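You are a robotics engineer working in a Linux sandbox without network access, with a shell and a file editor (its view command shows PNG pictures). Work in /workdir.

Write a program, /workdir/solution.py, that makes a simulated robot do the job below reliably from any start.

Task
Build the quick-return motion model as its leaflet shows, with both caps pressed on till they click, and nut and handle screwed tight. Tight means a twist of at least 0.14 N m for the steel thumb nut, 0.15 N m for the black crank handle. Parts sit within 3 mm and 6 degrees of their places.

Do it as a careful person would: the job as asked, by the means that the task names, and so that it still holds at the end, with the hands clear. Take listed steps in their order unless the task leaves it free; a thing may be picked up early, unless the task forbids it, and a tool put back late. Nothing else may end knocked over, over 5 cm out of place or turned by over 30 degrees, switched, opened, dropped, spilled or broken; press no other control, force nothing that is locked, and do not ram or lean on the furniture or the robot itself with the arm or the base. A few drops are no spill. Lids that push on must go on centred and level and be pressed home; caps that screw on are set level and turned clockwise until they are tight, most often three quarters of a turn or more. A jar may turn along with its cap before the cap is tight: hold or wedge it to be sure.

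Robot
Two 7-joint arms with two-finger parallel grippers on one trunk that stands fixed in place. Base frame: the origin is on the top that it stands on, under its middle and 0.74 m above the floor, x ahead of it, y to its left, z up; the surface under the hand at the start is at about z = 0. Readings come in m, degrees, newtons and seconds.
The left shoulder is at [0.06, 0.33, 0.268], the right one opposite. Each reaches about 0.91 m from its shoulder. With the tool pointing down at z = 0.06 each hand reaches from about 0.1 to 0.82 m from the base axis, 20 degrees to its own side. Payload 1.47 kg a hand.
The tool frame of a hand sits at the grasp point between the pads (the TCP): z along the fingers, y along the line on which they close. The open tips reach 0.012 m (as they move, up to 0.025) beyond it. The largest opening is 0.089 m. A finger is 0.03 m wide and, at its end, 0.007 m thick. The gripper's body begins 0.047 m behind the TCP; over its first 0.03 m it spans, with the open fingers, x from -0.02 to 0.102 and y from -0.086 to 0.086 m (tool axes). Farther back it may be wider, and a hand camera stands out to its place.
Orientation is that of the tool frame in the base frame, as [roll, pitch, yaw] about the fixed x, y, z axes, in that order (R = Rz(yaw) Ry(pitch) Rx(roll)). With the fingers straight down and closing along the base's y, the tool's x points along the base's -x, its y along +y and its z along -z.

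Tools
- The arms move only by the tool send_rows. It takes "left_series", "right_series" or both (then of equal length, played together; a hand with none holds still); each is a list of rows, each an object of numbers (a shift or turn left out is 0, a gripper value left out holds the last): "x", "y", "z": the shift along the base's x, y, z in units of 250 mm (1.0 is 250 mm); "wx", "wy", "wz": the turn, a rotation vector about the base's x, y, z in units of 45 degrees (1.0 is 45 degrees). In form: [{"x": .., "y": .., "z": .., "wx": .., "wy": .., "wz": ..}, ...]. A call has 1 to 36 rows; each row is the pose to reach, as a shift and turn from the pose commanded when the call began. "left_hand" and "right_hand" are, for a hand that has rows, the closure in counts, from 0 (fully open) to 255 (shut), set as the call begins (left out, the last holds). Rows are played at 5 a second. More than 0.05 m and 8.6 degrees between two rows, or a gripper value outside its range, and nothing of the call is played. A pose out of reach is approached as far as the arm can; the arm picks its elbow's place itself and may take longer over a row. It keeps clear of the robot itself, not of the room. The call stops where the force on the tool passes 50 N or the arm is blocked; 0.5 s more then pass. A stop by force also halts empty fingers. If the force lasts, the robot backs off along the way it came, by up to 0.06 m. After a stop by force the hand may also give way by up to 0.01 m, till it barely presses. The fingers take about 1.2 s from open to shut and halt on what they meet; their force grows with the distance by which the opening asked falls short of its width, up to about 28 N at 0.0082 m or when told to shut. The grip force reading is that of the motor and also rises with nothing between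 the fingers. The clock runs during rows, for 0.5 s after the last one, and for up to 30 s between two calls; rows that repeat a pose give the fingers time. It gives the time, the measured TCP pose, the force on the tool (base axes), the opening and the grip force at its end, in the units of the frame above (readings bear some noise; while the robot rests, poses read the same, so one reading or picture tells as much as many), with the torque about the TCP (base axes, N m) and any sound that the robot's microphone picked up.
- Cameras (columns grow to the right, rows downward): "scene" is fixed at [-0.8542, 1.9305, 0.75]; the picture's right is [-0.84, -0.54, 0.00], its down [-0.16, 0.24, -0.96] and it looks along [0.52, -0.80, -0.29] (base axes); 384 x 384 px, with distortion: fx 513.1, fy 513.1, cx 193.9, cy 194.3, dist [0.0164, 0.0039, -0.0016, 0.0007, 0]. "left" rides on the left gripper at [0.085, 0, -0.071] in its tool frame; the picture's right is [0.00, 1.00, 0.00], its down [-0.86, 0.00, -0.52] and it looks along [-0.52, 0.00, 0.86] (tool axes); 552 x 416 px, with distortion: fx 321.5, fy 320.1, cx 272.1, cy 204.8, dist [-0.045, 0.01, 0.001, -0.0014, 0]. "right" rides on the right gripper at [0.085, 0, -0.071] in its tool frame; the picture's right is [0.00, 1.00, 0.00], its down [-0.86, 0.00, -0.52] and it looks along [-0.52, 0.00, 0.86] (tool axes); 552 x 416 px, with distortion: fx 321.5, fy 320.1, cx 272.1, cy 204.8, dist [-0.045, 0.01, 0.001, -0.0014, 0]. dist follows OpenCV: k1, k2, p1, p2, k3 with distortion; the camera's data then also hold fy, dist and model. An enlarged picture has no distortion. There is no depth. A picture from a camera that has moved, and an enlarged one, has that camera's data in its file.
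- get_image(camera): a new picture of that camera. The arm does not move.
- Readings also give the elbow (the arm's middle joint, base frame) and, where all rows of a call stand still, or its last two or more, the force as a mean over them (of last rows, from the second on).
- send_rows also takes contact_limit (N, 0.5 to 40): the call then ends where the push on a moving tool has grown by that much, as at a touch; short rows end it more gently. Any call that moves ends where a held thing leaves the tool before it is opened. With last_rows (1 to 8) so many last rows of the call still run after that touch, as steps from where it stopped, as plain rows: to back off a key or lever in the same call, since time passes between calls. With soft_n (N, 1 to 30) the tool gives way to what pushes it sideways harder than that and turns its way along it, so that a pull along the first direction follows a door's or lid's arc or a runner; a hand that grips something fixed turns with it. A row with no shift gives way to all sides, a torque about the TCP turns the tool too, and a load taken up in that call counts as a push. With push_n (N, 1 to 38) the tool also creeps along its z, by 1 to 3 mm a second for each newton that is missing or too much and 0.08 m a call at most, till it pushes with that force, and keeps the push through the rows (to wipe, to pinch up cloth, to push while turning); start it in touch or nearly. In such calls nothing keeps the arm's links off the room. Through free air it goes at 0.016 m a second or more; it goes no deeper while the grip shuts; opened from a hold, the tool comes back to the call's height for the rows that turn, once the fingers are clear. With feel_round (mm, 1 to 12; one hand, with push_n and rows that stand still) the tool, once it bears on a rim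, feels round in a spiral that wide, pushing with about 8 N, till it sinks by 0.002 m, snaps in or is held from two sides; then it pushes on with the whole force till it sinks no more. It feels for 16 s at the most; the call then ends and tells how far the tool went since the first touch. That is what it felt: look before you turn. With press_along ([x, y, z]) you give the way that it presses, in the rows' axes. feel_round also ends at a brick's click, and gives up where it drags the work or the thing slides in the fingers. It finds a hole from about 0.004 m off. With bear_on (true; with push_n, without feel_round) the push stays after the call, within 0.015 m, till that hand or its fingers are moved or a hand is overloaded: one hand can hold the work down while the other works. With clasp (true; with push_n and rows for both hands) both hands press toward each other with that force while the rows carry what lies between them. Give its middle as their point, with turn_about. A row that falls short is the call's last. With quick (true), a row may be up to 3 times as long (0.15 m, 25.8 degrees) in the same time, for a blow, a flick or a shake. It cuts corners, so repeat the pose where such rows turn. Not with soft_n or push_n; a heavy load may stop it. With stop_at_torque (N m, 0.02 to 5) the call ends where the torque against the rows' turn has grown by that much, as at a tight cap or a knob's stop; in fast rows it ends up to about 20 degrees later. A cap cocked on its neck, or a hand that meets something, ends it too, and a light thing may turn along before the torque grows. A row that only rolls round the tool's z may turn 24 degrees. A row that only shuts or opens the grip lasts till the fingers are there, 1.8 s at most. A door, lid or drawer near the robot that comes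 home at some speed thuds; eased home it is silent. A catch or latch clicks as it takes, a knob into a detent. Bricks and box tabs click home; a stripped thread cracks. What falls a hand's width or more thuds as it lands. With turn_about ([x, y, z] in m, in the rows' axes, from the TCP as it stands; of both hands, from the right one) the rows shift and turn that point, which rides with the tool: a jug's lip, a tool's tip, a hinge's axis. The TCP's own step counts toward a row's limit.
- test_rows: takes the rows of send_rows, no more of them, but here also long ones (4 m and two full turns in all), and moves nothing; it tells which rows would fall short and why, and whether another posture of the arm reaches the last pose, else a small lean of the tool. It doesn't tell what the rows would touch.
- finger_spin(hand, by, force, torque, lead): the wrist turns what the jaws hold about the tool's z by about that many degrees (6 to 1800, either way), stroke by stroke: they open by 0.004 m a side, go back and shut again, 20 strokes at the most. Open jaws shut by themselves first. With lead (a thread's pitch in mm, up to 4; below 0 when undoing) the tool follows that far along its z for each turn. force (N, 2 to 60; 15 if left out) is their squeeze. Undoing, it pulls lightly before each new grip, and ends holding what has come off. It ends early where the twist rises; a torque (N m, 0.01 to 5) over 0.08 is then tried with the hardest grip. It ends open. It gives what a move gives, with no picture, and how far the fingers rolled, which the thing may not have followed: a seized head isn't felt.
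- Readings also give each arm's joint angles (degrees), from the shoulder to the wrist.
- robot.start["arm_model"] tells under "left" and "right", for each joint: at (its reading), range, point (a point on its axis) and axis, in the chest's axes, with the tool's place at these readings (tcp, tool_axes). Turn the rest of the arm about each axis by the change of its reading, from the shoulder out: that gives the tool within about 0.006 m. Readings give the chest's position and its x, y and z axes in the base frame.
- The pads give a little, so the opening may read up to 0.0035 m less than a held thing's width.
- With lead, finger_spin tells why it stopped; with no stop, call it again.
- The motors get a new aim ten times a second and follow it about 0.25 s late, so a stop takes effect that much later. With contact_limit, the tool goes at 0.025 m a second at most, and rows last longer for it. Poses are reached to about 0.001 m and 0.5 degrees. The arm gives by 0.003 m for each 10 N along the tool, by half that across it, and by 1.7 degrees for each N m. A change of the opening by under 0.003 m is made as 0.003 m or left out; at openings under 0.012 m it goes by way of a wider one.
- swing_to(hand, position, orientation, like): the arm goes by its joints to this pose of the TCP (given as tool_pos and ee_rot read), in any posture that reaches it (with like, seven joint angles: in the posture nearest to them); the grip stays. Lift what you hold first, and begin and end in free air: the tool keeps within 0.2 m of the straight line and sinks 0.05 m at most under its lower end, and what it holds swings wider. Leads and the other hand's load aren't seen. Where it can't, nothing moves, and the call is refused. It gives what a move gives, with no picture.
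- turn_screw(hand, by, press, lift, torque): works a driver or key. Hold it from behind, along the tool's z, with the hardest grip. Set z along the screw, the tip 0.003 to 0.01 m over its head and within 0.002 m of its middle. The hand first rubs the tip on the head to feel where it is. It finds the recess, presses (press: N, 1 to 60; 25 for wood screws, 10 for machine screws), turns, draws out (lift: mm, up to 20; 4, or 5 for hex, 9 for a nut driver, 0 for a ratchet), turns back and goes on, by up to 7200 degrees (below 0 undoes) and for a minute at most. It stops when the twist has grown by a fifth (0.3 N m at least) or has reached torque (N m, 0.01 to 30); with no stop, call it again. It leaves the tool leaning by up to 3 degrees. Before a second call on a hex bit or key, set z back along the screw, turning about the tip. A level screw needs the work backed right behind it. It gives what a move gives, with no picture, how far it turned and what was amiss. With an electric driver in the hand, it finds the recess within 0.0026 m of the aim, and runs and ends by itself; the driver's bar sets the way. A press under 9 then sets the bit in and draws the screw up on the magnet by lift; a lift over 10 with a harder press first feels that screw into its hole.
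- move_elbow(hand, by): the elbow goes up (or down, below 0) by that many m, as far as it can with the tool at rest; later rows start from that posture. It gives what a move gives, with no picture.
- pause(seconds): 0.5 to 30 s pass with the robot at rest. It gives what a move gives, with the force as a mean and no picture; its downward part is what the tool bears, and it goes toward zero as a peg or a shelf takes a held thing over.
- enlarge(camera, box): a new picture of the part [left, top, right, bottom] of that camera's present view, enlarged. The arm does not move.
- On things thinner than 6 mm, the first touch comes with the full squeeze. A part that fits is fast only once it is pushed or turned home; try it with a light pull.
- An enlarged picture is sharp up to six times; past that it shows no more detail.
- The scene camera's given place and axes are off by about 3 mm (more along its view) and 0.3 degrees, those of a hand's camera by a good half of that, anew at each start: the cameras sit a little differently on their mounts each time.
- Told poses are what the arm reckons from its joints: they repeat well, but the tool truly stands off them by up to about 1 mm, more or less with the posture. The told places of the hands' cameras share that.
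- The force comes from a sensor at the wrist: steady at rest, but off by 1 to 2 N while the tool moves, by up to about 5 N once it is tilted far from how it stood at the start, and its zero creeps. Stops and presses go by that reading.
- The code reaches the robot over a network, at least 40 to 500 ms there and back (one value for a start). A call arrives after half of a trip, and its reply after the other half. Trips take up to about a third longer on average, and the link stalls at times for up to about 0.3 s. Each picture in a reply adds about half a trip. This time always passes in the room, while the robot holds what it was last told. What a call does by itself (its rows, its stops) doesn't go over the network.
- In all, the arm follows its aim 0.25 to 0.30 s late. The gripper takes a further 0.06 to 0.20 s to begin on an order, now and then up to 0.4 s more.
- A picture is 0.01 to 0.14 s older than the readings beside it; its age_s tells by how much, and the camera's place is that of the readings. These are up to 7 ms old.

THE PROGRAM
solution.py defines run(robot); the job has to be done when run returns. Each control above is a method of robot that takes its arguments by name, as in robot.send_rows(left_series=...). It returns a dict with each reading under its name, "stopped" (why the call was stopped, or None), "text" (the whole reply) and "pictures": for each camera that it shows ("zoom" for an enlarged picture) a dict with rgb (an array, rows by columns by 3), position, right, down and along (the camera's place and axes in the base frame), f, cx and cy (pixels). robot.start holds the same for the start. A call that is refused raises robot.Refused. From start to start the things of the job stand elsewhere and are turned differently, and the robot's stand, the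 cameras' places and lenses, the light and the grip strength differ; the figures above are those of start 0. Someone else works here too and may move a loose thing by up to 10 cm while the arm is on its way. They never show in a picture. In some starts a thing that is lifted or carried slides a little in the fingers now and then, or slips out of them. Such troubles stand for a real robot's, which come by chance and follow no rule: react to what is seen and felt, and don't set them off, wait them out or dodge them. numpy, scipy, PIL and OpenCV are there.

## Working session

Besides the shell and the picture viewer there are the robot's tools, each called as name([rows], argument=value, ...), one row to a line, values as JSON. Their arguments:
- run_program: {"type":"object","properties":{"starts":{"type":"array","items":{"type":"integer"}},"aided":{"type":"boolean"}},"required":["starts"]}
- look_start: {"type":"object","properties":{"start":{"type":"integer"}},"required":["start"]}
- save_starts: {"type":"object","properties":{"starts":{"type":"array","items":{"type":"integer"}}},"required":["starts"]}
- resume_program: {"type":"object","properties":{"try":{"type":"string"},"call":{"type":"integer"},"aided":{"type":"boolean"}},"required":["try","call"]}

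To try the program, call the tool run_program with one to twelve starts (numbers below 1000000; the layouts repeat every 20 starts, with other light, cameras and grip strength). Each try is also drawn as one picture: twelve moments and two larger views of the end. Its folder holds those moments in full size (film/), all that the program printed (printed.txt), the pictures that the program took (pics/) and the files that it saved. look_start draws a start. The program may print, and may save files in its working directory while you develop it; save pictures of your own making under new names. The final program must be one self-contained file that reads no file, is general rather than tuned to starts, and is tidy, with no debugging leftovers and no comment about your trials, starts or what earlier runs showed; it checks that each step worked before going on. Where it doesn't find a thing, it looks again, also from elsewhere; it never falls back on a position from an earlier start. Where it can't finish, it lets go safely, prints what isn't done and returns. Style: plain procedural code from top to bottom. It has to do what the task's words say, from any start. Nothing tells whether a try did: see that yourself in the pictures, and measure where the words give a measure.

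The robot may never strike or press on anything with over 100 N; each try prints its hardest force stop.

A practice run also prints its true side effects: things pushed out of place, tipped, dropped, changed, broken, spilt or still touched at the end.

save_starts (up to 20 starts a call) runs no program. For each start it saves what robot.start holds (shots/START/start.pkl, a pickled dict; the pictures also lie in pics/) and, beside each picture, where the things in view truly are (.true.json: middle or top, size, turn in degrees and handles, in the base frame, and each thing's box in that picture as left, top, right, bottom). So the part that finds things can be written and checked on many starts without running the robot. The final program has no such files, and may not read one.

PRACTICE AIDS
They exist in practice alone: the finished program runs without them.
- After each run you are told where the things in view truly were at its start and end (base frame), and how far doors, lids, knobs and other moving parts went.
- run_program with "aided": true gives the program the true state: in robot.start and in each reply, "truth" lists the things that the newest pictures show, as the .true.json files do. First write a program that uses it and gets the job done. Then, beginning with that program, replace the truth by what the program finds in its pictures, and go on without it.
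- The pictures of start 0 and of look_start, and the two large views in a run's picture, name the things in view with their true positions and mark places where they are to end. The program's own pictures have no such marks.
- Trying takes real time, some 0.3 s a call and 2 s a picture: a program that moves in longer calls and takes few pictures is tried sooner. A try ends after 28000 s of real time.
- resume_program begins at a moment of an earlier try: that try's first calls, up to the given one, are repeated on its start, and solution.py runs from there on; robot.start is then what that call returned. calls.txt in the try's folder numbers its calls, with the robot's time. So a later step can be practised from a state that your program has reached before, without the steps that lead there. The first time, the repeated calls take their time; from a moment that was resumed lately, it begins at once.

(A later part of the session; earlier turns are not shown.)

```bash
cd /workdir; cat src/65_handle.py src/70_job.py
```

```text
# ---------------------------------------------------------------- picking up and putting down

SHOVE = 26.0


def adjust(cell, hand, goal):
    """A small, exact move by the joints."""
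    joints = posture(hand, goal, near=hand.joints, slack=1)
    return joints is not None and follow(cell, hand, [(goal, joints)])


def advance(cell, hand, goal, way, slow, force):
    """Goes along the way till level with the goal, the last slow mm gently, or till the force is met.

    It tells how much is left.
    """
    def left():
        return (goal[:3, 3] - hand.tool[:3, 3]) @ way

    if left() < slow + 3 or not move(cell, hand, shifted(hand.tool, (left() - slow) * way), 4, contact_limit=force)["stopped"]:
        move(cell, hand, shifted(hand.tool, left() * way), 1, contact_limit=force)
    return left()


def press(cell, hand, force, rows, **options):
    """Pushes straight down with the force for so many rows."""
    return move(cell, hand, hand.tool, rest=rows - 1, push_n=force, press_along=[0, 0, -1], **options)


def let_go(cell, hand, width):
    set_fingers(cell, hand, width)
    if hand.load is not None:
        hand.load.pose, hand.load = hand.tool @ hand.in_hand, None


def withdraw(cell, hand, distance=HOVER):
    move(cell, hand, hand.tool @ pose((0, 0, -distance)), 12)


def lift_off(cell, hand):
    """Raises the empty hand clear of what it has touched, and opens it."""
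    hand.bearing = False
    move(cell, hand, shifted(hand.tool, 25 * Z), 5)
    move(cell, hand, shifted(hand.tool, 45 * Z), 15, width=OPEN, rest=2)


def still_holds(cell, hand):
    """Whether the part is still between the fingers; if not, it counts as lying under them."""
    if hand.load is not None and abs(hand.width - hand.squeezed) > 4:
        thing = hand.load
        let_go(cell, hand, OPEN)
        thing.pose = shifted(thing.pose, -Z * height_over_floor(standing(cell), thing.kind, thing.pose))
    return hand.load is not None


def measure_load(cell, hand):
    """Measures from a picture how the part sits between the fingers; tells whether it is held.

    One picture tells little about distance, so a part that isn't where it was gripped is taken to have slid down.
    """
    if not still_holds(cell, hand):
        return False
    model, width = hand.load.kind.model, round(hand.width)
    points = place(hand.in_hand, hand.load.kind.cloud[::10])
    view = photograph(cell, hand, place(hand.tool, points[np.abs(points[:, 0]) < 80]), 8, 4.5)
    view.camera, view.covers = hand.mount, [(finger_model(width), FINGER_FRAME)]
    for box in hand_boxes(width)[2:8]:
        blank_out(view, box_corners(box), 1)
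    down = unit(-hand.tool[2, :3] * (1, 0, 1))

    def fit_from(guess, reaches, shifts, turns):
        prior = belief(hand.gripped, shifts, turns, np.c_[np.cross(Y, down), Y, down])
        frame = refine(model, guess, [view], reaches, prior=prior)
        return support(model, frame, [view]).edges, frame

    merit, best = fit_from(hand.in_hand, (1.2, 0.6, 0.35, 0.25), (0.6, 0.2, 1.2), (0.7, 1.5, 0.7))
    pads = Z * (finger_tip(width) - 5)
    for drop, pitch in itertools.product((0, 2.5, 5, 9), (-12, 0, 12) if merit < 0.45 else (0,)):
        guess = shifted(turned_about(hand.gripped, pads, turn(Y, pitch)), drop * down)
        other, frame = fit_from(guess, (2.5, 1.2, 0.6, 0.35, 0.25), (0.5 + model.radius / 30, 0.3, 5), (1.5, 8, 1.5))
        if other > merit + 0.05:
            merit, best = other - 0.04, frame
    hand.in_hand = best
    return True


def grip(cell, thing, plan):
    """Closes the fingers on the part as planned; tells whether they hold it."""
    hand, model = plan.hand, thing.kind.model
    if not travel(cell, hand, thing.pose @ plan.frame @ BACK):
        return False
    points = place(thing.pose, thing.kind.cloud[::10])
    view = look(cell, hand, points[np.linalg.norm(points - hand.tool[:3, 3], axis=1) < 110], 10, 4)
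    frame = refine(model, thing.pose, [view], (2.5, 1.2, 0.6, 0.3), prior=belief(thing.pose, (2, 2, 0.4), (1, 1, 2)))
    if support(model, frame, [view]).edges < 0.25:
        return False
    thing.pose, goal = frame, frame @ plan.frame
    set_fingers(cell, hand, plan.opening)
    left = advance(cell, hand, goal, goal[:3, 2], 6, 5) if adjust(cell, hand, goal @ BACK) else HOVER
    if left < 3:
        if abs(hand.force[2]) > 2.5:
            withdraw(cell, hand, 1)
        missed = place(inverse(hand.tool), goal[:3, 3]) * (1, 0, 1)
        set_fingers(cell, hand, 0)
        if -5 < hand.width - plan.width < 2:
            hand.load, hand.grip_width, hand.squeezed = thing, plan.width, hand.width
            hand.in_hand = hand.gripped = pose(missed) @ inverse(plan.frame)
            return True
        set_fingers(cell, hand, plan.opening)
    withdraw(cell, hand)
    set_fingers(cell, hand, OPEN)
    return False


def lift(cell, hand):
    """Lifts the gripped part; tells whether it came along."""
    move(cell, hand, shifted(hand.tool, 25 * Z), 3)
    move(cell, hand, shifted(hand.tool, 55 * Z), 12)
    return measure_load(cell, hand)


def hand_over(cell, giver, seat):
    """Passes a part that is held by its top and bottom faces to the other hand; tells whether that hand got it."""
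    thing = giver.load
    way = offering(giver, thing.kind, giver.in_hand, giver.grip_width, reach_checker(cell))
    if way is None or not travel(cell, giver, way.tool) or not still_holds(cell, giver):
        return False
    thing.pose, giver.load, giver.bearing = giver.tool @ giver.in_hand, None, True
    plan = plan_pick(cell, thing, seat)
    taken = plan is not None and grip(cell, thing, plan)
    giver.bearing = False
    if not taken:
        giver.load = thing
        return False
    set_fingers(cell, giver, giver.grip_width + 30)
    withdraw(cell, giver, 80)
    set_fingers(cell, giver, OPEN)
    return lift(cell, plan.hand)


def shove(cell, thing):
    """Pushes a part that no grasp suits a little way along, to where it has more room; tells whether it could."""
    others, centre = [other for other in standing(cell) if other is not thing], middle_of(thing)
    points, clutter = place(thing.pose, thing.kind.cloud[::3]), clutter_map(cell, others)
    around, floors, options = surroundings(others, centre), floor_under(others, points), []
    for angle, hand, side in itertools.product(range(0, 360, 20), cell.hands, (90, -90)):
        way, level = turn(Z, angle) @ X, floors.max() + 2.5
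        local = (points - centre) @ turn(Z, angle)
        behind = local[np.abs(local[:, 1]) < 17, 0].min() - 16
        first = pose(centre * (1, 1, 0) + behind * way + (level + finger_tip(0)) * Z, pointing_down(angle + side))
        if floor_under(others, points + SHOVE * way).max() <= floors.min():
            rooms = [clutter.query((points + share * SHOVE * way)[:, :2])[0].min() for share in (0, 0.5, 1)]
            merit = min(rooms[2], 25) - 10 * (rooms[1] < rooms[0] - 1) - 5 * wrist_cost(hand, first)
            options.append((merit, hand, first, shifted(first, (SHOVE + 9) * way)))
    for _, hand, first, last in sorted(options, key=lambda option: -option[0]):
        if all(hand_gap(around, tool, 0, 1) > 1.5 and reach(cell, hand, tool, 0) is not None for tool in (first, last)) \
                and travel(cell, hand, first @ BACK):
            set_fingers(cell, hand, 0)
            if advance(cell, hand, first, -Z, 6, 5) < 2:
                move(cell, hand, last, 3, contact_limit=12)
                thing.pose = shifted(thing.pose, unit(last[:3, 3] - first[:3, 3]) * SHOVE)
            lift_off(cell, hand)
            return True
    return False


def put_down(cell, hand):
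    """Puts the held part down on a free spot, turned toward upright as far as the hand can; tells whether it could."""
    thing, width, can_reach = hand.load, hand.grip_width, reach_checker(cell)
    spot = free_spot(cell, thing)
    around = surroundings(standing(cell), spot)
    for tilt in (0, 90, 180)[thing.kind is PIN:]:
        for alike in thing.kind.alike[::len(thing.kind.alike) // 2] if thing.kind.flips else [np.eye(4)]:
            way = laying(hand, thing.kind, hand.in_hand @ alike, width, tilt, spot, around, can_reach)
            if way is not None and travel(cell, hand, shifted(way.tool, HOVER * Z)):
                advance(cell, hand, way.tool, -Z, 8, 4)
                let_go(cell, hand, width + 12)
                move(cell, hand, shifted(hand.tool, 8 * Z), 3)
                withdraw(cell, hand)
                set_fingers(cell, hand, OPEN)
                return True
    return False


# ---------------------------------------------------------------- the seats on the motion board

def placed(cell, kind):
    return [thing for thing in cell.things if thing.placed and thing.kind is kind]


def seat_of(cell, kind, number):
    """Where the part belongs, as things now stand.

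    marks: the points that decide the place; bases: the parts that carry them; depth: how far the part goes down
    from the first touch; lean: how far the tool may lean; short: how far the part may slide down by itself.
    """
    def seat(at, level, angle, marks, depth, bases=(), lean=32, short=2, spare=20, proud=0):
        return Record(pose=cell.board.pose @ pose((*at, level), turn(Z, angle)), depth=depth, lean=lean, short=short,
                      marks=place(cell.board.pose, [(*spot, z) for spot, z in marks]), spare=spare, entry=np.zeros(3),
                      steadied=kind is LINK or (kind is CAP and number == 1), proud=proud,
                      bases=[thing for base in bases for thing in placed(cell, base)])

    def spot_on(base, point):
        return place(inverse(cell.board.pose) @ placed(cell, base)[0].pose, point)[:2]

    if kind is WHEEL:
        return seat(AXLE, WHEEL_LEVEL, 90, [(AXLE, 33), (TIMING_HOLE, BOARD_TOP)], 16)
    if kind is PIN:
        hole = spot_on(WHEEL, (-33, 0, 8))
        result = seat(TIMING_HOLE, 8, 0, [(hole, 27), (AXLE, 37)], 19, [WHEEL], lean=47, short=13)
        result.entry = cell.board.pose[:3, :2] @ (hole - TIMING_HOLE)
        return result
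    if kind is RAIL:
        x = RAIL_TRACKS[number]
        return seat((x, RAIL_MIDDLE), BOARD_TOP, 90, [((x, RAIL_MIDDLE + y), 26) for y in (-48, 48)], 12)
    if kind is DOUBLE_ARROW:
        return seat(ARROW_PLACE, BOARD_TOP, 90, [(np.add(ARROW_PLACE, (0, y)), 23) for y in (-22, 22)], 9, short=4)
    if kind is CURVED_ARROW:
        return seat(AXLE, BOARD_TOP, 0, [(polar(64, angle, AXLE), 23) for angle in (-125, -80)], 9, short=4)
    if kind is NUT:
        return seat(PIVOT, 45, 0, [(PIVOT, 53)], 10, lean=8, short=0, proud=8)
    crank = spot_on(WHEEL, (CRANK, 0, 38))
    if kind is ARM:
        return seat(PIVOT, ARM_LEVEL, heading(crank - PIVOT), [(PIVOT, 53), (crank, 53)], 20, [WHEEL])
    if kind is HANDLE:
        return seat(crank, 47, 0, [(crank, 54)], 10, [WHEEL], lean=8, short=0, proud=3)
    tip = spot_on(ARM, (ARM_LENGTH, 0, 23))
    if kind is BLOCK:
        return seat(crank, ARM_LEVEL, heading(tip - PIVOT), [(crank, 53)], 20, [WHEEL, ARM], lean=17, short=5)
    if kind is RAM:
        y = tip[1] - np.sqrt(LINK_LENGTH ** 2 - (RAM_TRACK - tip[0]) ** 2)
        return seat((RAM_TRACK, y), BOARD_TOP, 90, [(tip, 57)] + [((x, y), 30) for x in RAIL_TRACKS], 14, [ARM], short=6)
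    ram = spot_on(RAM, (0, 0, 44))
    if kind is LINK:
        return seat((tip + ram) / 2, LINK_LEVEL, heading(tip - ram), [(tip, 57), (ram, 57)], 14, [ARM, RAM])
    at = (ram, tip)[number]
    return seat(at, 52, 0, [(at, 57)], 8, [(RAM, ARM)[number], LINK], lean=8, short=0, proud=2)


def refit_assembly(cell, bases, views):
    """Fits the motion board and the given parts on it to the views; tells whether they are as expected."""
    built = [thing for thing in standing(cell) if thing.placed or thing is cell.board]

    def fit_all(shift):
        poses, merits = {thing: shifted(thing.pose, shift) for thing in built}, []
        for thing in [cell.board] + bases:
            others = [(other.kind.model, poses[other]) for other in built if other is not thing and other.placed]
            spreads = ((2, 2, 1), (0.15, 0.15, 0.5)) if thing is cell.board else ((1, 1, 0.7), (0.4, 0.4, 1.5))
            frame = refine(thing.kind.model, poses[thing], views, (2, 1, 0.5, 0.3), others, belief(poses[thing], *spreads))
            merits.append(support(thing.kind.model, frame, views, others).edges)
            change = frame @ inverse(poses[thing])
            poses.update({other: change @ poses[other] for other in (built if thing is cell.board else [thing])})
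        return np.mean(merits[1:] or merits), poses

    merit, poses = fit_all(np.zeros(3))
    if merit < 0.45:
        merit, poses = max([(merit, poses)] + [fit_all(shift) for shift in (3 * X, -3 * X, 3 * Y, -3 * Y)],
                           key=lambda fit: fit[0])
    if merit > 0.25:
        for thing, frame in poses.items():
            thing.pose = frame
    return merit > 0.25


def views_of_seat(cell, hand, tool, marks, margin):
    """Two pictures of the marks from poses near the given one of the tool."""
    ahead, options = unit(tool[:3, 0] * (1, 1, 0)), []
    points = (marks[:, None] + 6 * np.array([X, -X, Y, -Y, Z / 2, -Z])).reshape(-1, 3)
    for x, y, z in itertools.product(range(-75, 76, 25), (0, -25, 25, -45, 45, -70, 70), (20, 45, 75)):
        stop = shifted(tool, x * ahead + y * np.cross(Z, ahead) + z * Z)
        options.append((1.5 * share_in_view(hand, stop, points) - np.linalg.norm((x, y, z)) / 300, hand, stop))
    return two_views(cell, options, marks, margin, 4.5)


def find_board_again(cell):
    x, y = cell.board.pose[:2, 3]
    for spots in ([(x + 50, y - 90, 0), (x + 50, y + 90, 0)], [(380, cell.middle + y, 20) for y in (-250, 0, 250)]):
        if find_board(cell, overviews(cell, spots)):
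            return True
    return False


# ---------------------------------------------------------------- fitting the parts

TIGHT, PITCH = 0.22, 1.0


def seating_now(cell, hand, seat):
    """The way to seat the part as it is held, with more leeway than when the grasp was chosen."""
    seat = Record(**{**vars(seat), "short": seat.short + 2, "lean": seat.lean + 6})
    return seating(hand, hand.load.kind, hand.in_hand, hand.grip_width, seat,
                   surroundings(standing(cell), seat.pose[:3, 3]), reach_checker(cell))


def line_up(cell, hand, number):
    """Brings the held part to just above its seat; gives the seat and the tool's pose at it, or None."""
    kind = hand.load.kind
    seat = seat_of(cell, kind, number)
    way = seating_now(cell, hand, seat)
    if way is None:
        return None
    views = views_of_seat(cell, hand, shifted(seat.pose @ way.alike @ inverse(hand.in_hand), seat.depth * Z), seat.marks, 24)
    if len(views) < 2 or not still_holds(cell, hand):
        return None
    if not refit_assembly(cell, seat.bases, views):
        find_board_again(cell)
        return None
    seat = seat_of(cell, kind, number)
    above = seat.entry + (seat.depth + 5) * Z
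    if not travel(cell, hand, shifted(seat.pose @ way.alike @ inverse(hand.in_hand), above + 10 * Z)) \
            or not measure_load(cell, hand):
        return None
    way = seating_now(cell, hand, seat)
    if way is None:
        return None
    tool = seat.pose @ way.alike @ inverse(hand.in_hand)
    if turn_size(tool[:3, :3] @ hand.tool[:3, :3].T) > 3 and not travel(cell, hand, shifted(tool, above + 10 * Z)):
        return None
    seat.short = way.short
    return (seat, tool) if adjust(cell, hand, shifted(tool, above)) else None


def wiggle(cell, hand, angle):
    """Turns the held part a little about its axis and back, pressing it lightly down."""
    axes, middle = hand.tool[:3, :3], place(hand.tool @ hand.in_hand, (0, 0, 0))
    move(cell, hand, turned_about(hand.tool, middle, turn(Z, angle)), 1, push_n=3, press_along=[0, 0, -1],
         stop_at_torque=0.08)
    move(cell, hand, turned_about(hand.tool, middle, axes @ hand.tool[:3, :3].T), 1, rest=8, push_n=4,
         press_along=[0, 0, -1])


def slide_on(cell, hand, seat, tool):
    """Lowers the held part onto its seat, feeling for it if it catches; tells whether it went on."""
    def height():
        return hand.tool[2, 3] - tool[2, 3] - seat.short - seat.proud

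    if np.linalg.norm(seat.entry) > 0.4:
        if advance(cell, hand, shifted(tool, seat.entry + 13 * Z), -Z, 20, 6) > 2:
            return False
        adjust(cell, hand, shifted(tool, 13 * Z))
    advance(cell, hand, shifted(tool, (seat.short - 2) * Z), -Z, 30, 5)
    for _ in range(2):
        if height() > 2:
            press(cell, hand, 10, 10)
        if height() > 3:
            press(cell, hand, 10, 1, feel_round=3)
    for angle in (8, -8) if hand.load.kind is BLOCK else ():
        if -0.5 < height() < 4:
            wiggle(cell, hand, angle)
    return height() < 2.5


def steady_arm(cell, hand, seat):
    """Has the other hand bear on the slotted arm beside its pivot, so that it can't tip when its far end is pressed."""
    helper, way = other_hand(cell, hand), seating_now(cell, hand, seat)
    joints = reach(cell, hand, seat.pose @ way.alike @ inverse(hand.in_hand), hand.width, spare=seat.spare)
    angle = None if joints is None else steadying(hand, joints, helper, bearing_postures(cell, helper))
    if angle is None or not travel(cell, helper, bearing_pose(cell, angle, HOVER)):
        return False
    if not refit_assembly(cell, [], [look(cell, helper, place(cell.board.pose, [(*PIVOT, 40)]), 50, 3.5)]):
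        find_board_again(cell)
        return False
    set_fingers(cell, helper, 0)
    helper.bearing = True
    if not adjust(cell, helper, bearing_pose(cell, angle, 30)):
        return False
    advance(cell, helper, bearing_pose(cell, angle, -2), -Z, 14, 8)
    press(cell, helper, 38, 12, bear_on=True)
    return abs(helper.tool[2, 3] - bearing_pose(cell, angle, 0)[2, 3]) < 3


def press_on(cell, hand, seat):
    """Presses on the top of a cap with the finger tips till it clicks; tells whether it did."""
    top = pose(place(seat.pose, (0, 0, 13)) + finger_tip(0) * Z, pointing_down(heading(hand.tool[:3, 0])))
    move(cell, hand, shifted(hand.tool, 28 * Z), 5)
    set_fingers(cell, hand, 0)
    if adjust(cell, hand, shifted(top, 10 * Z)):
        advance(cell, hand, shifted(top, -2 * Z), -Z, 14, 4)
        for force in (8, 12, 16, 20, 25, 30, 36):
            if "snap" not in cell.heard:
                press(cell, hand, force, 8)
    return "snap" in cell.heard


def screw_on(cell, hand, level):
    """Turns the held nut or handle down to about the level of the tool; tells whether it got tight."""
    for _ in range(6):
        reply = take_readings(cell, cell.robot.finger_spin(hand=hand.name, by=1800, force=25, torque=TIGHT, lead=PITCH))
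        if reply["stopped"] or hand.tool[2, 3] < level - 3:
            return "torque" in str(reply["stopped"])
    return False


def true_pose(cell, thing, frame, views):
    """The pose of a part on the model that the views bear out best, from the given one upward, and its merit."""
    model = thing.kind.model
    others = [(other.kind.model, other.pose) for other in standing(cell) if other.placed and other is not thing]
    guesses = [shifted(frame, rise * Z) for rise in (0, 4, 8, 13)]
    if model.radius > 30:
        guesses += [turned_about(frame, place(frame, (end, *model.centre[1:])), turn(frame[:3, 1], side * 450 / model.radius))
                    for end, side in zip(model.bounds[:, 0], (-0.5, 0.5))]
    fits = [refine(model, guess, views, (2, 1, 0.5, 0.3), others, belief(guess, (2, 2, 2), (2, 2, 3))) for guess in guesses]
    merits = [support(model, fit, views, others).edges - 0.03 * (number > 0) for number, fit in enumerate(fits)]
    return fits[np.argmax(merits)], max(merits)


def check_seated(cell, hand, thing, seat):
    """Looks whether the part sits on its seat, and notes where it is."""
    model, thing.placed = thing.kind.model, False
    views = views_of_seat(cell, hand, shifted(hand.tool, -45 * Z), place(seat.pose, thing.kind.cloud[::len(thing.kind.cloud) // 9]), 8)
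    if len(views) == 2:
        others = [(other.kind.model, other.pose) for other in standing(cell) if other.placed]
        thing.pose, merit = true_pose(cell, thing, seat.pose, views)
        thing.placed = merit > 0.3 and same_pose(thing.kind, thing.pose, seat.pose, 2.8, 5 if thing.kind.spins else 10)
    if thing.placed:
        thing.pose = refine(model, seat.pose, views, (2, 1, 0.5, 0.3), others, belief(seat.pose, (1.5, 1.5, 0.1), (0.1, 0.1, 2)))
    return thing.placed


def attach(cell, hand, number):
    """Puts the held part on, makes it fast and lets go; gives its seat, or None if it didn't go on."""
    kind, aim = hand.load.kind, line_up(cell, hand, number)
    if aim is None:
        return None
    seat, tool = aim
    cell.heard = ""
    if not slide_on(cell, hand, seat, tool) and "snap" not in cell.heard:
        move(cell, hand, shifted(hand.tool, (seat.depth + 20) * Z), 4)
        measure_load(cell, hand)
        return None
    seat.fast = kind not in (NUT, HANDLE) or screw_on(cell, hand, tool[2, 3])
    let_go(cell, hand, hand.grip_width + RELEASE)
    if kind is CAP:
        seat.fast = press_on(cell, hand, seat)
    lift_off(cell, hand)
    return seat


def install(cell, hand, number):
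    """Fits the held part, with the other hand's help where it is needed; tells whether it sits as it should."""
    thing, helper = hand.load, other_hand(cell, hand)
    seat = seat_of(cell, thing.kind, number)
    seat = attach(cell, hand, number) if not seat.steadied or steady_arm(cell, hand, seat) else None
    if helper.bearing:
        lift_off(cell, helper)
    thing.placed = seat is not None and check_seated(cell, hand, thing, seat) and seat.fast
    return thing.placed


def fetch(cell, thing, seat):
    """Finds the part and picks it up, or shifts it if it can't be picked up; tells whether there is still hope."""
    if not locate(cell, thing):
        return False
    plan = plan_pick(cell, thing, seat)
    if plan is None:
        return shove(cell, thing)
    if grip(cell, thing, plan):
        lift(cell, plan.hand)
    return True


def fit_part(cell, kind, number):
    """Fetches a part of the kind and fits it, trying again after a mishap; tells whether it is fitted."""
    thing = min((thing for thing in cell.things if thing.kind is kind and not thing.placed),
                key=lambda thing: thing.pose is None)
    for attempt in range(16):
        hand, seat = holder_of(cell, thing), seat_of(cell, kind, number)
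        for arm in cell.hands if attempt % 6 == 0 else ():
            arm.shunned.clear()
        if hand is None:
            if not fetch(cell, thing, seat):
                return False
        elif seating_now(cell, hand, seat) is not None:
            if install(cell, hand, number):
                return True
        elif abs(hand.in_hand[1, 2]) < 0.5 or not hand_over(cell, hand, seat):
            if still_holds(cell, hand):
                put_down(cell, hand)
    return False


STEPS = ((WHEEL, 0), (PIN, 0), (ARM, 0), (BLOCK, 0), (RAIL, 0), (RAIL, 1), (RAM, 0), (LINK, 0), (CAP, 0), (CAP, 1),
         (HANDLE, 0), (NUT, 0), (DOUBLE_ARROW, 0), (CURVED_ARROW, 0))


def run(robot):
    cell = new_cell(robot)
    if not take_stock(cell):
        print("Not done: the motion board was not found.")
        return
    for kind, number in STEPS:
        if not fit_part(cell, kind, number):
            print("Not done: the", kind.name)
            return
```

```bash
cd /workdir; cat dev/t_log.py; cat dev/mock.py; cat dev/p3.py
```

```text
# ---- dev only
import pickle,time,sys,os,traceback
np.set_printoptions(precision=1,suppress=True,linewidth=200)
DEV=Record(n=0,calls=0,truth={},cell=None,t=0.0,pics=0,stop=None,depth=0,only=None)
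TN={'motion board':BOARD,'parts board':TRAY,'blue crank wheel':WHEEL,'orange timing pin':PIN,'yellow slotted arm':ARM,'brass slide block':BLOCK,'guide rail':RAIL,'green ram':RAM,'black link':LINK,'curved red arrow':CURVED_ARROW,'double red arrow':DOUBLE_ARROW,'white push cap':CAP,'steel thumb nut':NUT,'black crank handle':HANDLE}
KINDS={k.name:k for k in list(TN.values())+[REST,HOLDER]}
LOG=open('log.txt','w',buffering=1)
def say(*a): print('%4d %4.0f'%(DEV.calls,DEV.t),*a,file=LOG)
class Spy:
    def __init__(s,r): s.r=r; s.start=r.start; s.Refused=r.Refused
    def __getattr__(s,n):
        f=getattr(s.r,n)
        def g(**k):
            try: r=f(**k)
            except s.Refused as e: DEV.calls+=1; say('   REFUSED',n,str(e)[:200]); raise
            DEV.calls+=1; DEV.t=r.get('time',DEV.t); DEV.last=r
            if 'truth' in r:
                ts=r['truth']; DEV.truth=ts['things'] if isinstance(ts,dict) else ts
            extra={x:r[x] for x in r if x.split('_')[0] not in ('left','right','chest') and 'joints allow' not in x and x not in ('time','text','pictures','truth','stopped','chest position','chest axes','head pan, tilt')}
            if (r.get('stopped') or extra or n=='finger_spin' or 'push_n' in k) and n!='enlarge':
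                h=k.get('hand') or ('left' if 'left_series' in k else 'right')
                say('   .',n,{x:v for x,v in k.items() if 'series' not in x and x not in ('like','position','orientation','press_along')},'|',(r.get('stopped') or '').replace('the force on the tool changed by as much as was asked','TOUCH').split('; the commanded')[0].replace('stopped in ','')[:160],{x:str(v)[:200] for x,v in extra.items() if not x.startswith('stopped')},'z %.1f'%(r[h+'_tool_pos'][2]*1000),'F',r[h+'_contact_force'],'M',r[h+'_moment'],'w %.1f'%(r[h+'_gripper_width']*1000),'yaw',r[h+'_ee_rot'][2])
                if n=='finger_spin': say('     ',[l for l in r['text'].split('\n') if not l.startswith(('left_','right_','chest','time','head'))])
            return r
        return g
def true_err(kind,frame):
    p=place(frame,kind.model.centre); tr=[t for t in DEV.truth if TN.get(t['name']) is kind]
    if not tr: return 'tilt %.0f'%tilt_of(frame)
    t=min(tr,key=lambda t:np.linalg.norm(np.array(t['centre'])*1000-p))
    return 'err %s tilt %.0f/%s'%(p-np.array(t['centre'])*1000,tilt_of(frame),t.get('tilt'))
def snap(name,views,items,others=()):
    ims=[]
    for v in views:
        k=min(1.5,620/v.rgb.shape[1]); im=cv2.resize(np.clip(v.rgb[:,:,::-1].astype(np.float32)*(0.75+0.25*v.free[...,None]),0,255).astype(np.uint8),None,fx=k,fy=k,interpolation=cv2.INTER_AREA)
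        for m,T in items:
            i,o=edges_in_view(m,T,v,others,3000); px=(project(v,place(T,m.edge[i]))[0]+.5)*k-.5
            for p,q in zip(px,o): cv2.circle(im,(int(p[0]*16),int(p[1]*16)),11,(0,0,255) if q else (0,255,0),-1,cv2.LINE_AA,4)
        ims.append(im)
    if ims:
        H=max(i.shape[0] for i in ims); cv2.imwrite('s%04d_%s.jpg'%(DEV.calls,name.replace(' ','_')),np.hstack([cv2.copyMakeBorder(i,0,H-i.shape[0],0,4,0) for i in ims]))
def keep(name,views,**k):
    pickle.dump(dict(views=[dict(jpg=cv2.imencode('.png',np.clip(v.rgb.astype(np.float32)*0.7,0,255).astype(np.uint8))[1],camera=v.camera,focal=v.focal,centre=v.centre,free=cv2.imencode('.png',v.free)[1],distance=v.distance) for v in views],truth=DEV.truth,**k),open('k%04d_%s.pkl'%(DEV.calls,name.replace(' ','_')),'wb'))
def state_of(cell): return [(t.kind.name,None if t.pose is None else t.pose.copy(),t.placed) for t in cell.things]
def wrap(name):
    def deco(w):
        f=globals()[name]; globals()[name]=lambda *a,**k:w(f,*a,**k)
    return deco
@wrap('photograph')
def _(f,*a):
    v=f(*a); DEV.views=getattr(DEV,'views',[])[-1:]+[v]; return v
@wrap('support')
def _(f,*a):
    DEV.fit=f(*a); return DEV.fit
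@wrap('take_stock')
def _(f,cell):
    t=time.process_time(); r=f(cell); say('stock',r,'cpu %.0f'%(time.process_time()-t),'board',cell.board.pose[:3,3],'%.1f'%heading(cell.board.pose[:3,0]),'leaf',cell.leaflet[:2,3],[h.mount[:3,3]-LENS for h in cell.hands])
    return r
@wrap('find_leaflet')
def _(f,views,*a):
    keep('survey',views); return f(views,*a)
@wrap('inspect')
def _(f,cell,thing):
    t=time.process_time(); st=state_of(cell); r=f(cell,thing); fit=support(thing.kind.model,thing.pose,DEV.views)
    say(' inspect',thing.kind.name,r,middle_of(thing),'s%.2f'%fit.score,true_err(thing.kind,thing.pose),'cpu %.1f'%(time.process_time()-t))
    snap('insp_'+thing.kind.name,DEV.views,[(thing.kind.model,thing.pose)]); keep('insp_'+thing.kind.name,DEV.views,state=st,index=cell.things.index(thing),pose=thing.pose); return r
@wrap('plan_pick')
def _(f,cell,thing,seat):
    t=time.process_time(); p=f(cell,thing,seat)
    say(' plan',None if p is None else '%s cost %.2f open +%d pitch %.0f lean %.0f yaw %.0f at %s'%(p.hand.name,p.cost,p.opening-p.width,lean_of(p.frame),lean_of(thing.pose@p.frame),heading((thing.pose@p.frame)[:3,0]),place(p.frame,(0,0,finger_tip(p.width)))),'cpu %.1f'%(time.process_time()-t)); return p
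@wrap('grip')
def _(f,cell,thing,plan):
    r=f(cell,thing,plan); say(' grip',r,'w %.1f/%.1f'%(plan.hand.width,plan.width)); return r
@wrap('measure_load')
def _(f,cell,hand):
    old=getattr(hand,'in_hand',None); t=time.process_time(); r=f(cell,hand)
    if r:
        k=hand.load.kind; v=DEV.views[-1]
        say('  load e%.2f'%support(k.model,hand.in_hand,[v]).edges,'d',(place(hand.in_hand,k.model.centre)-place(old,k.model.centre)).round(2).tolist(),Rotation.from_matrix(hand.in_hand[:3,:3]@old[:3,:3].T).as_rotvec(degrees=True),true_err(k,hand.tool@hand.in_hand),'cpu %.1f'%(time.process_time()-t))
        snap('load_'+k.name,[v],[(k.model,hand.in_hand)]); keep('load_'+k.name,[v],kind=k.name,old=old,pose=hand.in_hand,width=hand.width,tool=hand.tool)
    else: say('  LOST')
    return r
@wrap('refit_assembly')
def _(f,cell,bases,views):
    old={t:t.pose for t in [cell.board]+bases}; t0=time.process_time(); st=state_of(cell); r=f(cell,bases,views); pl=[(t.kind.model,t.pose) for t in cell.things if t.placed]
    say('  seat',r,*['%s e%.2f d%s'%(t.kind.name[-5:],support(t.kind.model,t.pose,views,[o for o in pl if o[1] is not t.pose]).edges,middle_of(t)-place(old[t],t.kind.model.centre)) for t in old],'cpu %.1f'%(time.process_time()-t0))
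    snap('seat',views,[(t.kind.model,t.pose) for t in old],pl); keep('seat',views,state=st,bases=[cell.things.index(b) for b in bases]); return r
@wrap('advance')
def _(f,cell,hand,*a):
    r=f(cell,hand,*a); say('  advance left %.1f'%r,'F',hand.force,'off',(hand.tool[:2,3]-a[0][:2,3]).round(2).tolist()); return r
@wrap('travel')
def _(f,cell,hand,goal,*a):
    n=len(hand.shunned); r=f(cell,hand,goal,*a)
    if not r and len(hand.shunned)>n: say('  TRAVEL FAILED',hand.name,hand.tool[:3,3],'->',goal[:3,3],'lean %.0f yaw %.0f'%(lean_of(goal),heading(goal[:3,0])))
    return r
@wrap('check_seated')
def _(f,cell,hand,thing,seat):
    r=f(cell,hand,thing,seat); say(' seated',r,'e%.2f'%DEV.fit.edges,'d',middle_of(thing)-place(seat.pose,thing.kind.model.centre),'truth vs seat',true_err(thing.kind,seat.pose))
    snap('seated_'+thing.kind.name,DEV.views,[(thing.kind.model,thing.pose)]); keep('seated_'+thing.kind.name,DEV.views,state=state_of(cell),index=cell.things.index(thing),seat=seat.pose); return r
@wrap('put_down')
def _(f,cell,hand):
    r=f(cell,hand); say(' put_down',r,hand.tool[:3,3],'lean %.0f'%lean_of(hand.tool)); return r
@wrap('slide_on')
def _(f,cell,hand,seat,tool):
    r=f(cell,hand,seat,tool); say('  slide_on',r,'short',seat.short,'height %.1f'%(hand.tool[2,3]-tool[2,3]-seat.short),'goal z %.1f'%tool[2,3],true_err(hand.load.kind,seat.pose)); return r
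def checkpoint(cell,name):
    pickle.dump(dict(things=state_of(cell),cell={k:v for k,v in vars(cell).items() if k not in ('robot','hands','things','board')},hands=[{k:v for k,v in vars(h).items() if k!='load'} for h in cell.hands],calls=DEV.calls),open(name,'wb'))
def restore(cell,name):
    d=pickle.load(open(name,'rb')); vars(cell).update(d['cell']); DEV.calls=d['calls']
    cell.things=[Record(kind=KINDS[n],pose=p,placed=q) for n,p,q in d['things']]; cell.board=[t for t in cell.things if t.kind is BOARD][0]
    for h,v in zip(cell.hands,d['hands']): vars(h).update(v)
@wrap('fit_part')
def _(f,cell,kind,number):
    if len(placed(cell,kind))>number: return True
    if DEV.only is not None and kind not in DEV.only: return DEV.stop is None
    checkpoint(cell,'c%04d.pkl'%DEV.calls); say('STEP',kind.name,number); r=f(cell,kind,number)
    if not r: say('FAILED',kind.name)
    return r and kind is not DEV.stop
if os.path.exists('/workdir/dev/conf.py'): exec(open('/workdir/dev/conf.py').read())
@wrap('run')
def _(f,robot):
    robot=Spy(robot); t=time.time()
    if getattr(DEV,'resume',None):
        st=robot.start; robot.start=dict(pickle.load(open('/workdir/shots/0/start.pkl','rb')),**{k:v for k,v in st.items() if k!='pictures'})
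        globals()['take_stock']=lambda cell:(restore(cell,DEV.resume),take_readings(cell,st),True)[-1]
    try: f(robot)
    except Exception: say(traceback.format_exc()); print('CRASH')
    say('END real %.0f cpu %.0f rss %d'%(time.time()-t,time.process_time(),__import__('resource').getrusage(0).ru_maxrss/1000))
@wrap('adjust')
def _(f,cell,hand,goal):
    r=f(cell,hand,goal); say('  adjust',r,'res',(hand.tool[:3,3]-goal[:3,3]).round(2).tolist(),'%.2f'%turn_size(hand.tool[:3,:3]@goal[:3,:3].T)); return r
@wrap('press_on')
def _(f,cell,hand,seat):
    r=f(cell,hand,seat); say('  press_on',r,'height %.1f'%(hand.tool[2,3]-finger_tip(0)-seat.pose[2,3]-13)); return r
@wrap('steady_arm')
def _(f,cell,hand,seat):
    r=f(cell,hand,seat); hand=other_hand(cell,hand); say('  steady',r,hand.name,'height %.1f'%(hand.tool[2,3]-finger_tip(0)-placed(cell,ARM)[0].pose[2,3]-8),hand.force); return r
@wrap('true_pose')
def _(f,cell,thing,frame,views):
    r=f(cell,thing,frame,views); say('  true_pose e%.2f'%r[1],'d',place(r[0],thing.kind.model.centre)-place(frame,thing.kind.model.centre),Rotation.from_matrix(r[0][:3,:3]@frame[:3,:3].T).as_rotvec(degrees=True),true_err(thing.kind,r[0]),'arm',[t.get('tilt') for t in DEV.truth if 'slotted' in t['name']]); return r
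@wrap('screw_on')
def _(f,cell,hand,*a):
    z=hand.tool[2,3]; r=f(cell,hand,*a); say('  screw_on',r,'sank %.1f'%(z-hand.tool[2,3])); return r
for nm in ('hand_over','shove','find_board_again','locate'):
    @wrap(nm)
    def _(f,*a,nm=nm):
        r=f(*a)
        if nm!='locate' or not r: say(' '+nm.upper(),r)
        return r
# kinematic stand-in: no vision, no physics
__name__='x'; exec(open('/workdir/dev/p1.py').read())
import os
class Mock:
    class Refused(Exception): pass
    def __init__(s,cell): s.cell=cell; s.n=0; s.dist=0
    def swing_to(s,hand,position,orientation,like):
        h=s.cell.hands[hand=='right']; s.dist+=np.abs(np.array(like)-h.joints).max(); h.joints=np.array(like); h.tool=arm_chain(h,h.joints)[0]; s.n+=1; return dict(stopped=None)
def take_readings(cell,r):
    if 'left_tool_pos' in r:
        for h in cell.hands: h.joints=np.array(r[h.name+'_joint angles']); h.tool=arm_chain(h,h.joints)[0]; h.width=OPEN; h.force=np.zeros(3)
    return r
OUT=[]
def ik7(hand,goal):
    j=hand.joints.copy()
    for _ in range(60):
        tool,points,axes=arm_chain(hand,j); miss=np.append(goal[:3,3]-tool[:3,3],300*cv2.Rodrigues(goal[:3,:3]@tool[:3,:3].T)[0])
        if np.linalg.norm(miss)<0.3: return j if (j>hand.limits[:,0]).all() and (j<hand.limits[:,1]).all() else None
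        E=np.vstack([np.einsum("kij,kj->ik",cross_matrix(axes),tool[:3,3]-points),300*axes.T]); st=np.degrees(np.linalg.solve(E.T@E+60*np.eye(7),E.T@miss)); j=j+st/max(1,np.abs(st).max()/5)
def move(cell,hand,goal,step=30,width=None,rest=0,**o):
    q=ik7(hand,goal)
    if q is None: OUT.append('[NOIK %s]'%hand.joints.round())
    else:
        hand.joints=q; g=room_gap(cell,hand,q,hand.width); a=arms_gap(hand,q,other_hand(cell,hand),other_hand(cell,hand).joints)
        if g<0 or a<5: OUT.append('[gap %.0f %.0f]'%(g,a))
    hand.tool=goal
    if 'push_n' in o: cell.heard+='snap'
    if width is not None: hand.width=width if width>0 else cell.want
    return dict(stopped=None,text='click')
def look(cell,hand,*a): return Record(camera=camera_of(hand,hand.tool))
def refine(model,frame,*a,**k): return frame
def support(*a): return Record(edges=1,score=1)
def inspect(cell,thing): return bool(close_views(cell,place(thing.pose,thing.kind.cloud[::10]),32,3.5)) or OUT.append('[NOVIEW]') or True
def measure_load(cell,hand): return hand.load is not None
def screw_on(cell,hand,l): return True
def true_pose(cell,thing,frame,views): return frame,1
def wrap(name):
    def deco(w):
        f=globals()[name]; globals()[name]=lambda *a,**k:w(f,*a,**k)
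    return deco
@wrap('grip')
def _(f,cell,thing,p):
    cell.want=p.width; OUT.append('%s%.1f'%(p.hand.name[0],p.cost)+('+%d'%round(p.opening-p.width) if p.opening-p.width<17 else '')+('p%.0f'%lean_of(p.frame) if lean_of(p.frame)>1 else '')); return f(cell,thing,p)
@wrap('travel')
def _(f,cell,hand,goal,*a):
    n=len(hand.shunned); r=f(cell,hand,goal,*a)
    if not r and len(hand.shunned)>n: 
        j=hand.shunned[n]; ws=list(routes(cell,hand,goal,j)); o=other_hand(cell,hand)
        OUT.append('[T%s %s]'%(hand.name[0],'noroute' if not ws else 'arm%.0f'%max(min(arms_gap(hand,q,o,o.joints) for q in postures_along(hand,w)) for w in ws))); cell.failed=(hand,goal)
    return r
@wrap('put_down')
def _(f,cell,hand):
    th=hand.load; r=f(cell,hand); OUT.append('lay' if r else '[NOLAY]')
    if r:
        t=tilt_of(th.pose); z=th.pose[:3,2]; w=Z if t<45 else -Z if t>135 else unit(z*(1,1,0)); th.pose=turned_about(th.pose,middle_of(th),turn_onto(z,w)); th.pose=shifted(th.pose,-Z*height_over_floor(standing(cell),th.kind,th.pose)); OUT.append('%.0f'%t)
    return r
@wrap('shove')
def _(f,cell,th):
    a=middle_of(th); r=f(cell,th); OUT.append('shove %s %s'%(r,(middle_of(th)-a).round()))
    if r and tilt_of(th.pose)<50: th.pose=turned_about(th.pose,middle_of(th),turn_onto(th.pose[:3,2],Z)); th.pose=shifted(th.pose,-Z*height_over_floor(standing(cell),th.kind,th.pose))
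    return r
for nm in ('hand_over','steady_arm','line_up','check_seated','press_on','adjust'):
    @wrap(nm)
    def _(f,*a,nm=nm):
        r=f(*a)
        if not r: OUT.append('[no %s]'%nm)
        return r
if os.environ.get('PM'):
    @wrap('seating_now')
    def _(f,cell,hand,seat):
        r=f(cell,hand,seat)
        if r is None:
            for a in hand.load.kind.alike:
                t=seat.pose@a@inverse(hand.in_hand)
                if lean_of(t)<40: print(hand.name,t[:3,3],heading(t[:3,0]),lean_of(t),[[None if q is None else round(room_gap(cell,hand,q,hand.grip_width+6)) for q in [posture(hand,t@pose((0,0,-b)),tw) for tw in (0,35,-35,70,-70)]] for b in (0,45)],len(hand.shunned),hand_gap(surroundings(standing(cell)),t,hand.grip_width+6))
        return r
for s in map(int,sys.argv[1:]):
    cell=cell_of(s); cell.robot=Mock(cell); OUT.clear(); t=time.time()
    for k,n in STEPS:
        OUT.append('| '+k.name.split()[-1][:3]); t1=time.time()
        if not fit_part(cell,k,n):
            th=[t for t in cell.things if t.kind is k and not t.placed][0]; OUT.append('FAIL(%.0f at %s)'%(tilt_of(th.pose),middle_of(th).round())); th.pose=seat_of(cell,k,n).pose; th.placed=True
            for h in cell.hands: h.load=None; h.width=OPEN; h.bearing=False
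        if time.time()-t1>12: OUT.append('%.0fs'%(time.time()-t1))
    o=[]
    for x in OUT:
        if x not in o[-4:] or x[0]=='|': o.append(x)
    print(s%20,'%.0fs %d'%(time.time()-t,cell.robot.n),' '.join(o),flush=True)
# why does a pick plan fail: p3.py layout kindname
__name__='x'; exec(open('/workdir/dev/p1.py').read())
import collections
cell=cell_of(int(sys.argv[1])); kind=eval(sys.argv[2])
for k,n in STEPS:
    if k is kind: break
    th=[t for t in cell.things if t.kind is k and not t.placed][0]; th.pose=seat_of(cell,k,n).pose; th.placed=True
for thing in [t for t in cell.things if t.kind is kind]:
    frames,widths,costs=grasps_of(kind); tools=thing.pose@frames; around=surroundings([o for o in standing(cell) if o is not thing],middle_of(thing)); C=collections.Counter()
    print(middle_of(thing),thing.pose[:3,2],'leaflet',cell.leaflet[:2,3],heading(cell.leaflet[:3,0]),'wall',cell.wall)
    for i in np.flatnonzero((tools[:,2,2]<-0.35)&(np.abs(tools[:,2,1])<0.72)):
        key=(round(lean_of(frames[i])),round(lean_of(tools[i])/10)*10)
        if not opening_for(thing,frames[i],widths[i],around,2): C[key+('coll',)]+=1; continue
        for h in cell.hands:
            if np.linalg.norm(tools[i,:3,3]-h.points[0])>820: continue
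            qs=[q for q in [posture(h,tools[i],t) for t in (0,35,-35,70,-70)] if q is not None]
            C[key+(h.name,'noik' if not qs else 'gap%d'%(round(max(room_gap(cell,h,q,widths[i]+7) for q in qs)/10)*10))]+=1
    print(sorted(C.items()))
```

```bash
cd /workdir; cat src/20_parts.py
```

```text
# ---------------------------------------------------------------- the kit

BOARD_TOP, TRAY_TOP = 16.0, 8.0
AXLE, PIVOT, TIMING_HOLE = np.array([-30.0, 32.0]), np.array([-130.0, 32.0]), np.array([-30.0, -1.0])
CRANK, ARM_LENGTH, LINK_LENGTH = 22.0, 205.0, 75.0
RAM_TRACK, RAIL_TRACKS, RAIL_MIDDLE, ARROW_PLACE = 84.0, (64.5, 103.5), -36.0, (136.0, -36.0)
WHEEL_LEVEL, ARM_LEVEL, LINK_LEVEL = 19.0, 37.0, 46.0


def stud(bottom, shoulder, top, at):
    return solid(None, [(4, bottom), (4, shoulder - 0.5), (3.5, shoulder), (3, shoulder + 0.01), (3, top - 1), (2, top)],
                 "steel", at, (1, 1))


def polar(radius, angle, centre=(0, 0)):
    return arc(centre, radius, angle, angle, 1)[0]


def board_bodies():
    rail_pegs = [(x, RAIL_MIDDLE + y) for x in RAIL_TRACKS for y in (-48, 48)]
    arrow_pegs = [np.add(ARROW_PLACE, (0, y)) for y in (-22, 22)] + [polar(64, a, AXLE) for a in (-125, -80)]
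    return [solid(rectangle(316, 212, 4), [(0, 0), (0, BOARD_TOP - 0.6), (-0.6, BOARD_TOP)], "white"),
            solid(None, [(12, BOARD_TOP), (12, WHEEL_LEVEL)], "black", AXLE, (1, 1)), peg(4, WHEEL_LEVEL, 35, AXLE),
            solid(None, [(13, BOARD_TOP), (13, ARM_LEVEL - 0.3), (12.7, ARM_LEVEL)], "black", PIVOT, (1, 1)),
            stud(ARM_LEVEL, 46, 56, PIVOT),
            solid(None, [(3.15, 6), (3.15, BOARD_TOP - 0.3), (3.45, BOARD_TOP)], None, TIMING_HOLE, (1, 1), True),
            *[peg(3, BOARD_TOP, 28, at) for at in rail_pegs], *[peg(2.5, BOARD_TOP, 25, at) for at in arrow_pegs]]


def wheel_bodies():
    return [solid(None, bevelled(0, 8, 0.4, 44), "blue"),
            solid(rectangle(46, 24, 12), [(0, 8), (0, 17.7), (-0.3, 18)], "blue", (CRANK / 2, 0), (1, 1)),
            stud(18, 28, 38, (CRANK, 0)), bore(4.25, 0, 18), bore(3.25, 0, 8, (-33, 0))]


def arm_bodies():
    half = np.vstack([arc((ARM_LENGTH, 0), 10, 0, 90, 7), arc((134, 9.5), 8, 3.6, 90, 6),
                      arc((66, 9.5), 8, 90, 176.4, 6), arc((0, 0), 10, 90, 180, 7)])
    return [solid(np.vstack([half, half[-2:0:-1] * (1, -1)]), bevelled(0, 8, 0.4), "yellow"),
            peg(3, 8, 23, (ARM_LENGTH, 0)), bore(4.25, 0, 8, bevel=0.4),
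            solid(rectangle(68.4, 20.8), bevelled(0, 8, -0.4), None, (100.2, 0), hole=True)]


def block_bodies():
    lower = [(-1.1, 0), (-0.85, 0.25), (-0.85, 1.15), (-0.5, 1.16), (0, 1.65)]
    return [solid(rectangle(20, 20), lower + [(grow, 10 - z) for grow, z in lower[::-1]], "brass"), bore(4.28, 0, 10)]


def double_arrow_bodies():
    half = np.array([(54, 0), (32, 14), (32, 6.5), (-32, 6.5), (-32, 14)])
    return [solid(np.vstack([half, -half]), bevelled(0, 12, 0.3), "red"), *[bore(2.8, 0, 12, (x, 0)) for x in (-22, 22)]]


def curved_arrow_bodies():
    outline = np.vstack([arc((0, 0), 70.5, -135, -68.7, 16), polar(78.2, -68.7), polar(66.3, -47.3), polar(49.8, -68.7),
                         arc((0, 0), 57.5, -68.7, -135, 16)])
    return [solid(outline, bevelled(0, 12, 0.3), "red"), *[bore(2.8, 0, 12, polar(64, a)) for a in (-125, -80)]]


def faces(width, length, bottom, top, at=(0, 0), angle=0.0, cost=0.0, roll=0.0):
    """Two opposite faces that the fingers can take; they run along the x axis of the frame."""
    spots = np.meshgrid(np.linspace(-length / 2, length / 2, 7), [0], np.linspace(-0.45, 0.45, 9) * (top - bottom))
    return Record(frame=pose((*at, (bottom + top) / 2), turn(Z, angle) @ turn(X, roll)), width=width, length=length,
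                  cost=cost, spots=np.reshape(spots, (3, -1)).T)


def round_faces(radius, bottom, top):
    return [faces(2 * radius, 0, bottom, top, angle=angle) for angle in range(0, 180, 15)]


def kind(name, bodies, step, grips=(), spins=1, flips=False, rests=((X, 0),), twins=(), fixed=False):
    """A kind of thing. spins: in how many ways it looks the same when turned about z (0 for a round thing);
    flips: it is the same upside down; rests: the turns that lay it on a side on which it can rest;
    twins: the turns, with shifts along x, after which it has nearly the same outline."""
    model = shape(bodies, step)
    turns = [turn(Z, 360 / (spins or 24) * i) for i in range(spins or 24)]
    turns += [turn(X, 180) @ rotation for rotation in turns if flips]
    points = np.vstack([model.edge[model.crease], model.skin])
    slab = np.array([model.bounds[0], (*model.bounds[1, :2], bodies[0].profile[-1, 1])]) if model.radius > 150 else None
    if slab is not None:
        points = points[(points[:, 2] > slab[1, 2] + 0.1) | (np.arange(len(points)) < model.crease.sum())]
    cloud = points[np.unique(np.floor(points / 1.6), axis=0, return_index=True)[1]]
    return Record(name=name, model=model, grips=grips, spins=spins, flips=flips, fixed=fixed, slab=slab, cloud=cloud,
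                  rests=[turn(*rest) for rest in rests], grasps=None,
                  twins=[shifted(turned_about(np.eye(4), model.centre, turn(axis, angle)), x * X) for axis, angle, x in twins],
                  alike=[turned_about(np.eye(4), model.centre * flips, rotation) for rotation in turns])


FACE_OR_SIDE, EITHER_FACE, ANY_WAY = ((X, 0), (X, 90)), ((X, 0), (X, 180)), ((X, 0), (X, 90), (X, 180))
BOARD = kind("motion board", board_bodies(), 1.5, fixed=True)
TRAY = kind("parts board", [solid(rectangle(260, 320), [(0, 0), (0, TRAY_TOP - 0.8), (-0.8, TRAY_TOP)], "sky")], 3.0, spins=2, fixed=True)
REST = kind("wooden rest", [solid(rectangle(28, 8), [(0, 0), (0, 10)], "wood")], 1.0, spins=2, fixed=True)
HOLDER = kind("pin holder", [solid(None, [(8, 0), (8, 19)], "wood"), bore(3.5, 0, 19)], 1.0, spins=0, fixed=True)
TRAY_FITTINGS = ([(HOLDER, (92, -1.7)), (REST, (-87.3, 73.3)), (REST, (-87.3, -76.7))],
                 [(REST, (78, -62)), (REST, (78, -108))])
LEAFLET_WIDTH, LEAFLET_LEAN = 420.0, 27.0
WHEEL = kind("crank wheel", wheel_bodies(), 1.5, [faces(24, 22, 8, 18, (CRANK / 2, 0))], rests=EITHER_FACE)
PIN = kind("timing pin", [solid(None, [(8, 19), (8, 34), (7, 35)], "orange"),
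                          solid(None, [(1.8, 0), (3, 1.2), (3, 19)], "steel", ends=(-1, -1))],
           0.7, round_faces(8, 19, 34), spins=0, rests=ANY_WAY)
ARM = kind("slotted arm", arm_bodies(), 1.5,
           [faces(35, 28, 0, 8, (x, 0), cost=cost) for x, cost in ((100, 0), (84, 0.1), (116, 0.2))]
           + [faces(20, 28, 0, 8, (x, 0), cost=cost) for x, cost in ((38, 0.6), (162, 0.9))],
           rests=EITHER_FACE, twins=[(Z, 180, 0), (Z, 180, 4.6), (Z, 180, -4.6), (Z, 0, 4.6), (Z, 0, -4.6)])
BLOCK = kind("slide block", block_bodies(), 0.7, [faces(20, 19, 1.5, 8.5, angle=a) for a in (0, 90)],
             spins=4, flips=True, rests=FACE_OR_SIDE)
RAIL = kind("guide rail", [solid(rectangle(128, 12, 1), bevelled(0, 14, 0.5), "steel"),
                           *[bore(3.2, 0, 14, (x, 0), 0.5) for x in (-48, 48)]],
            1.0, [faces(12, 28, 0, 14, (x, 0), cost=abs(x) / 40) for x in (0, -18, 18, -36, 36)]
            + [faces(14, 28, 1, 13, (x, 0), roll=90) for x in (-48, 48)],
            spins=2, flips=True, rests=FACE_OR_SIDE, twins=[(X, 90, 0)])
RAM = kind("ram", [solid(rectangle(44, 26), [(-0.3, 0), (0, 0.3), (0, 29.2), (-0.8, 30)], "green"), peg(3, 30, 44)],
           1.0, [faces(26, 28, 14, 29), faces(44, 25, 14, 29, angle=90, cost=0.3)], spins=2,
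           rests=((X, 0), (X, 90), (Y, 90)))
LINK = kind("link", [solid(rectangle(93, 18, 9), bevelled(0, 6, 0.4), "black"),
                     *[bore(3.3, 0, 6, (x, 0), 0.4) for x in (-LINK_LENGTH / 2, LINK_LENGTH / 2)]],
            1.0, [faces(18, 28, 0, 6, (x, 0), cost=abs(x) / 20) for x in (0, -4, 4, -14, 14)], spins=2, flips=True)
CAP = kind("push cap", [solid(None, [(7.5, 0), (8, 0.5), (8, 11.5), (6.5, 13)], "white"),
                        solid(None, [(3.7, 0), (3.1, 0.6), (3.1, 9)], None, ends=(-1, -1), hole=True)],
           0.7, round_faces(8, 0.5, 11.5), spins=0, rests=ANY_WAY, twins=[(X, 180, 0)])
NUT = kind("thumb nut", [solid(None, bevelled(3, 13, 0.3, 10.7), "steel"),
                         solid(None, [(7, 0), (7.5, 0.5), (7.5, 3)], "steel", ends=(-1, -1)), bore(3.3, 0, 13, bevel=0.7)],
           0.7, round_faces(10.7, 3, 13), spins=0, rests=ANY_WAY, twins=[(X, 180, 0)])
HANDLE = kind("crank handle", [solid(None, [(12.6, 0), (12.9, 0.3), (12.9, 10.8), (12.4, 11.1), (12.4, 19), (9.4, 22)],
                                     "black"),
                               solid(None, [(3.9, 0), (3.3, 0.6), (3.3, 12)], None, ends=(-1, -1), hole=True)],
              0.7, round_faces(12.9, 0.5, 19), spins=0, rests=ANY_WAY, twins=[(X, 180, 0)])
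DOUBLE_ARROW = kind("double arrow", double_arrow_bodies(), 1.0,
                    [faces(13, 28, 0, 12, (x, 0), cost=abs(x) / 30) for x in (0, -8, 8, -14, 14)], spins=2, flips=True)
CURVED_ARROW = kind("curved arrow", curved_arrow_bodies(), 1.0,
                    [faces(14.6, 28, 0, 12, polar(63.2, a), a + 90, abs(a + 100) / 40) for a in range(-120, -85, 5)],
                    rests=EITHER_FACE)
```

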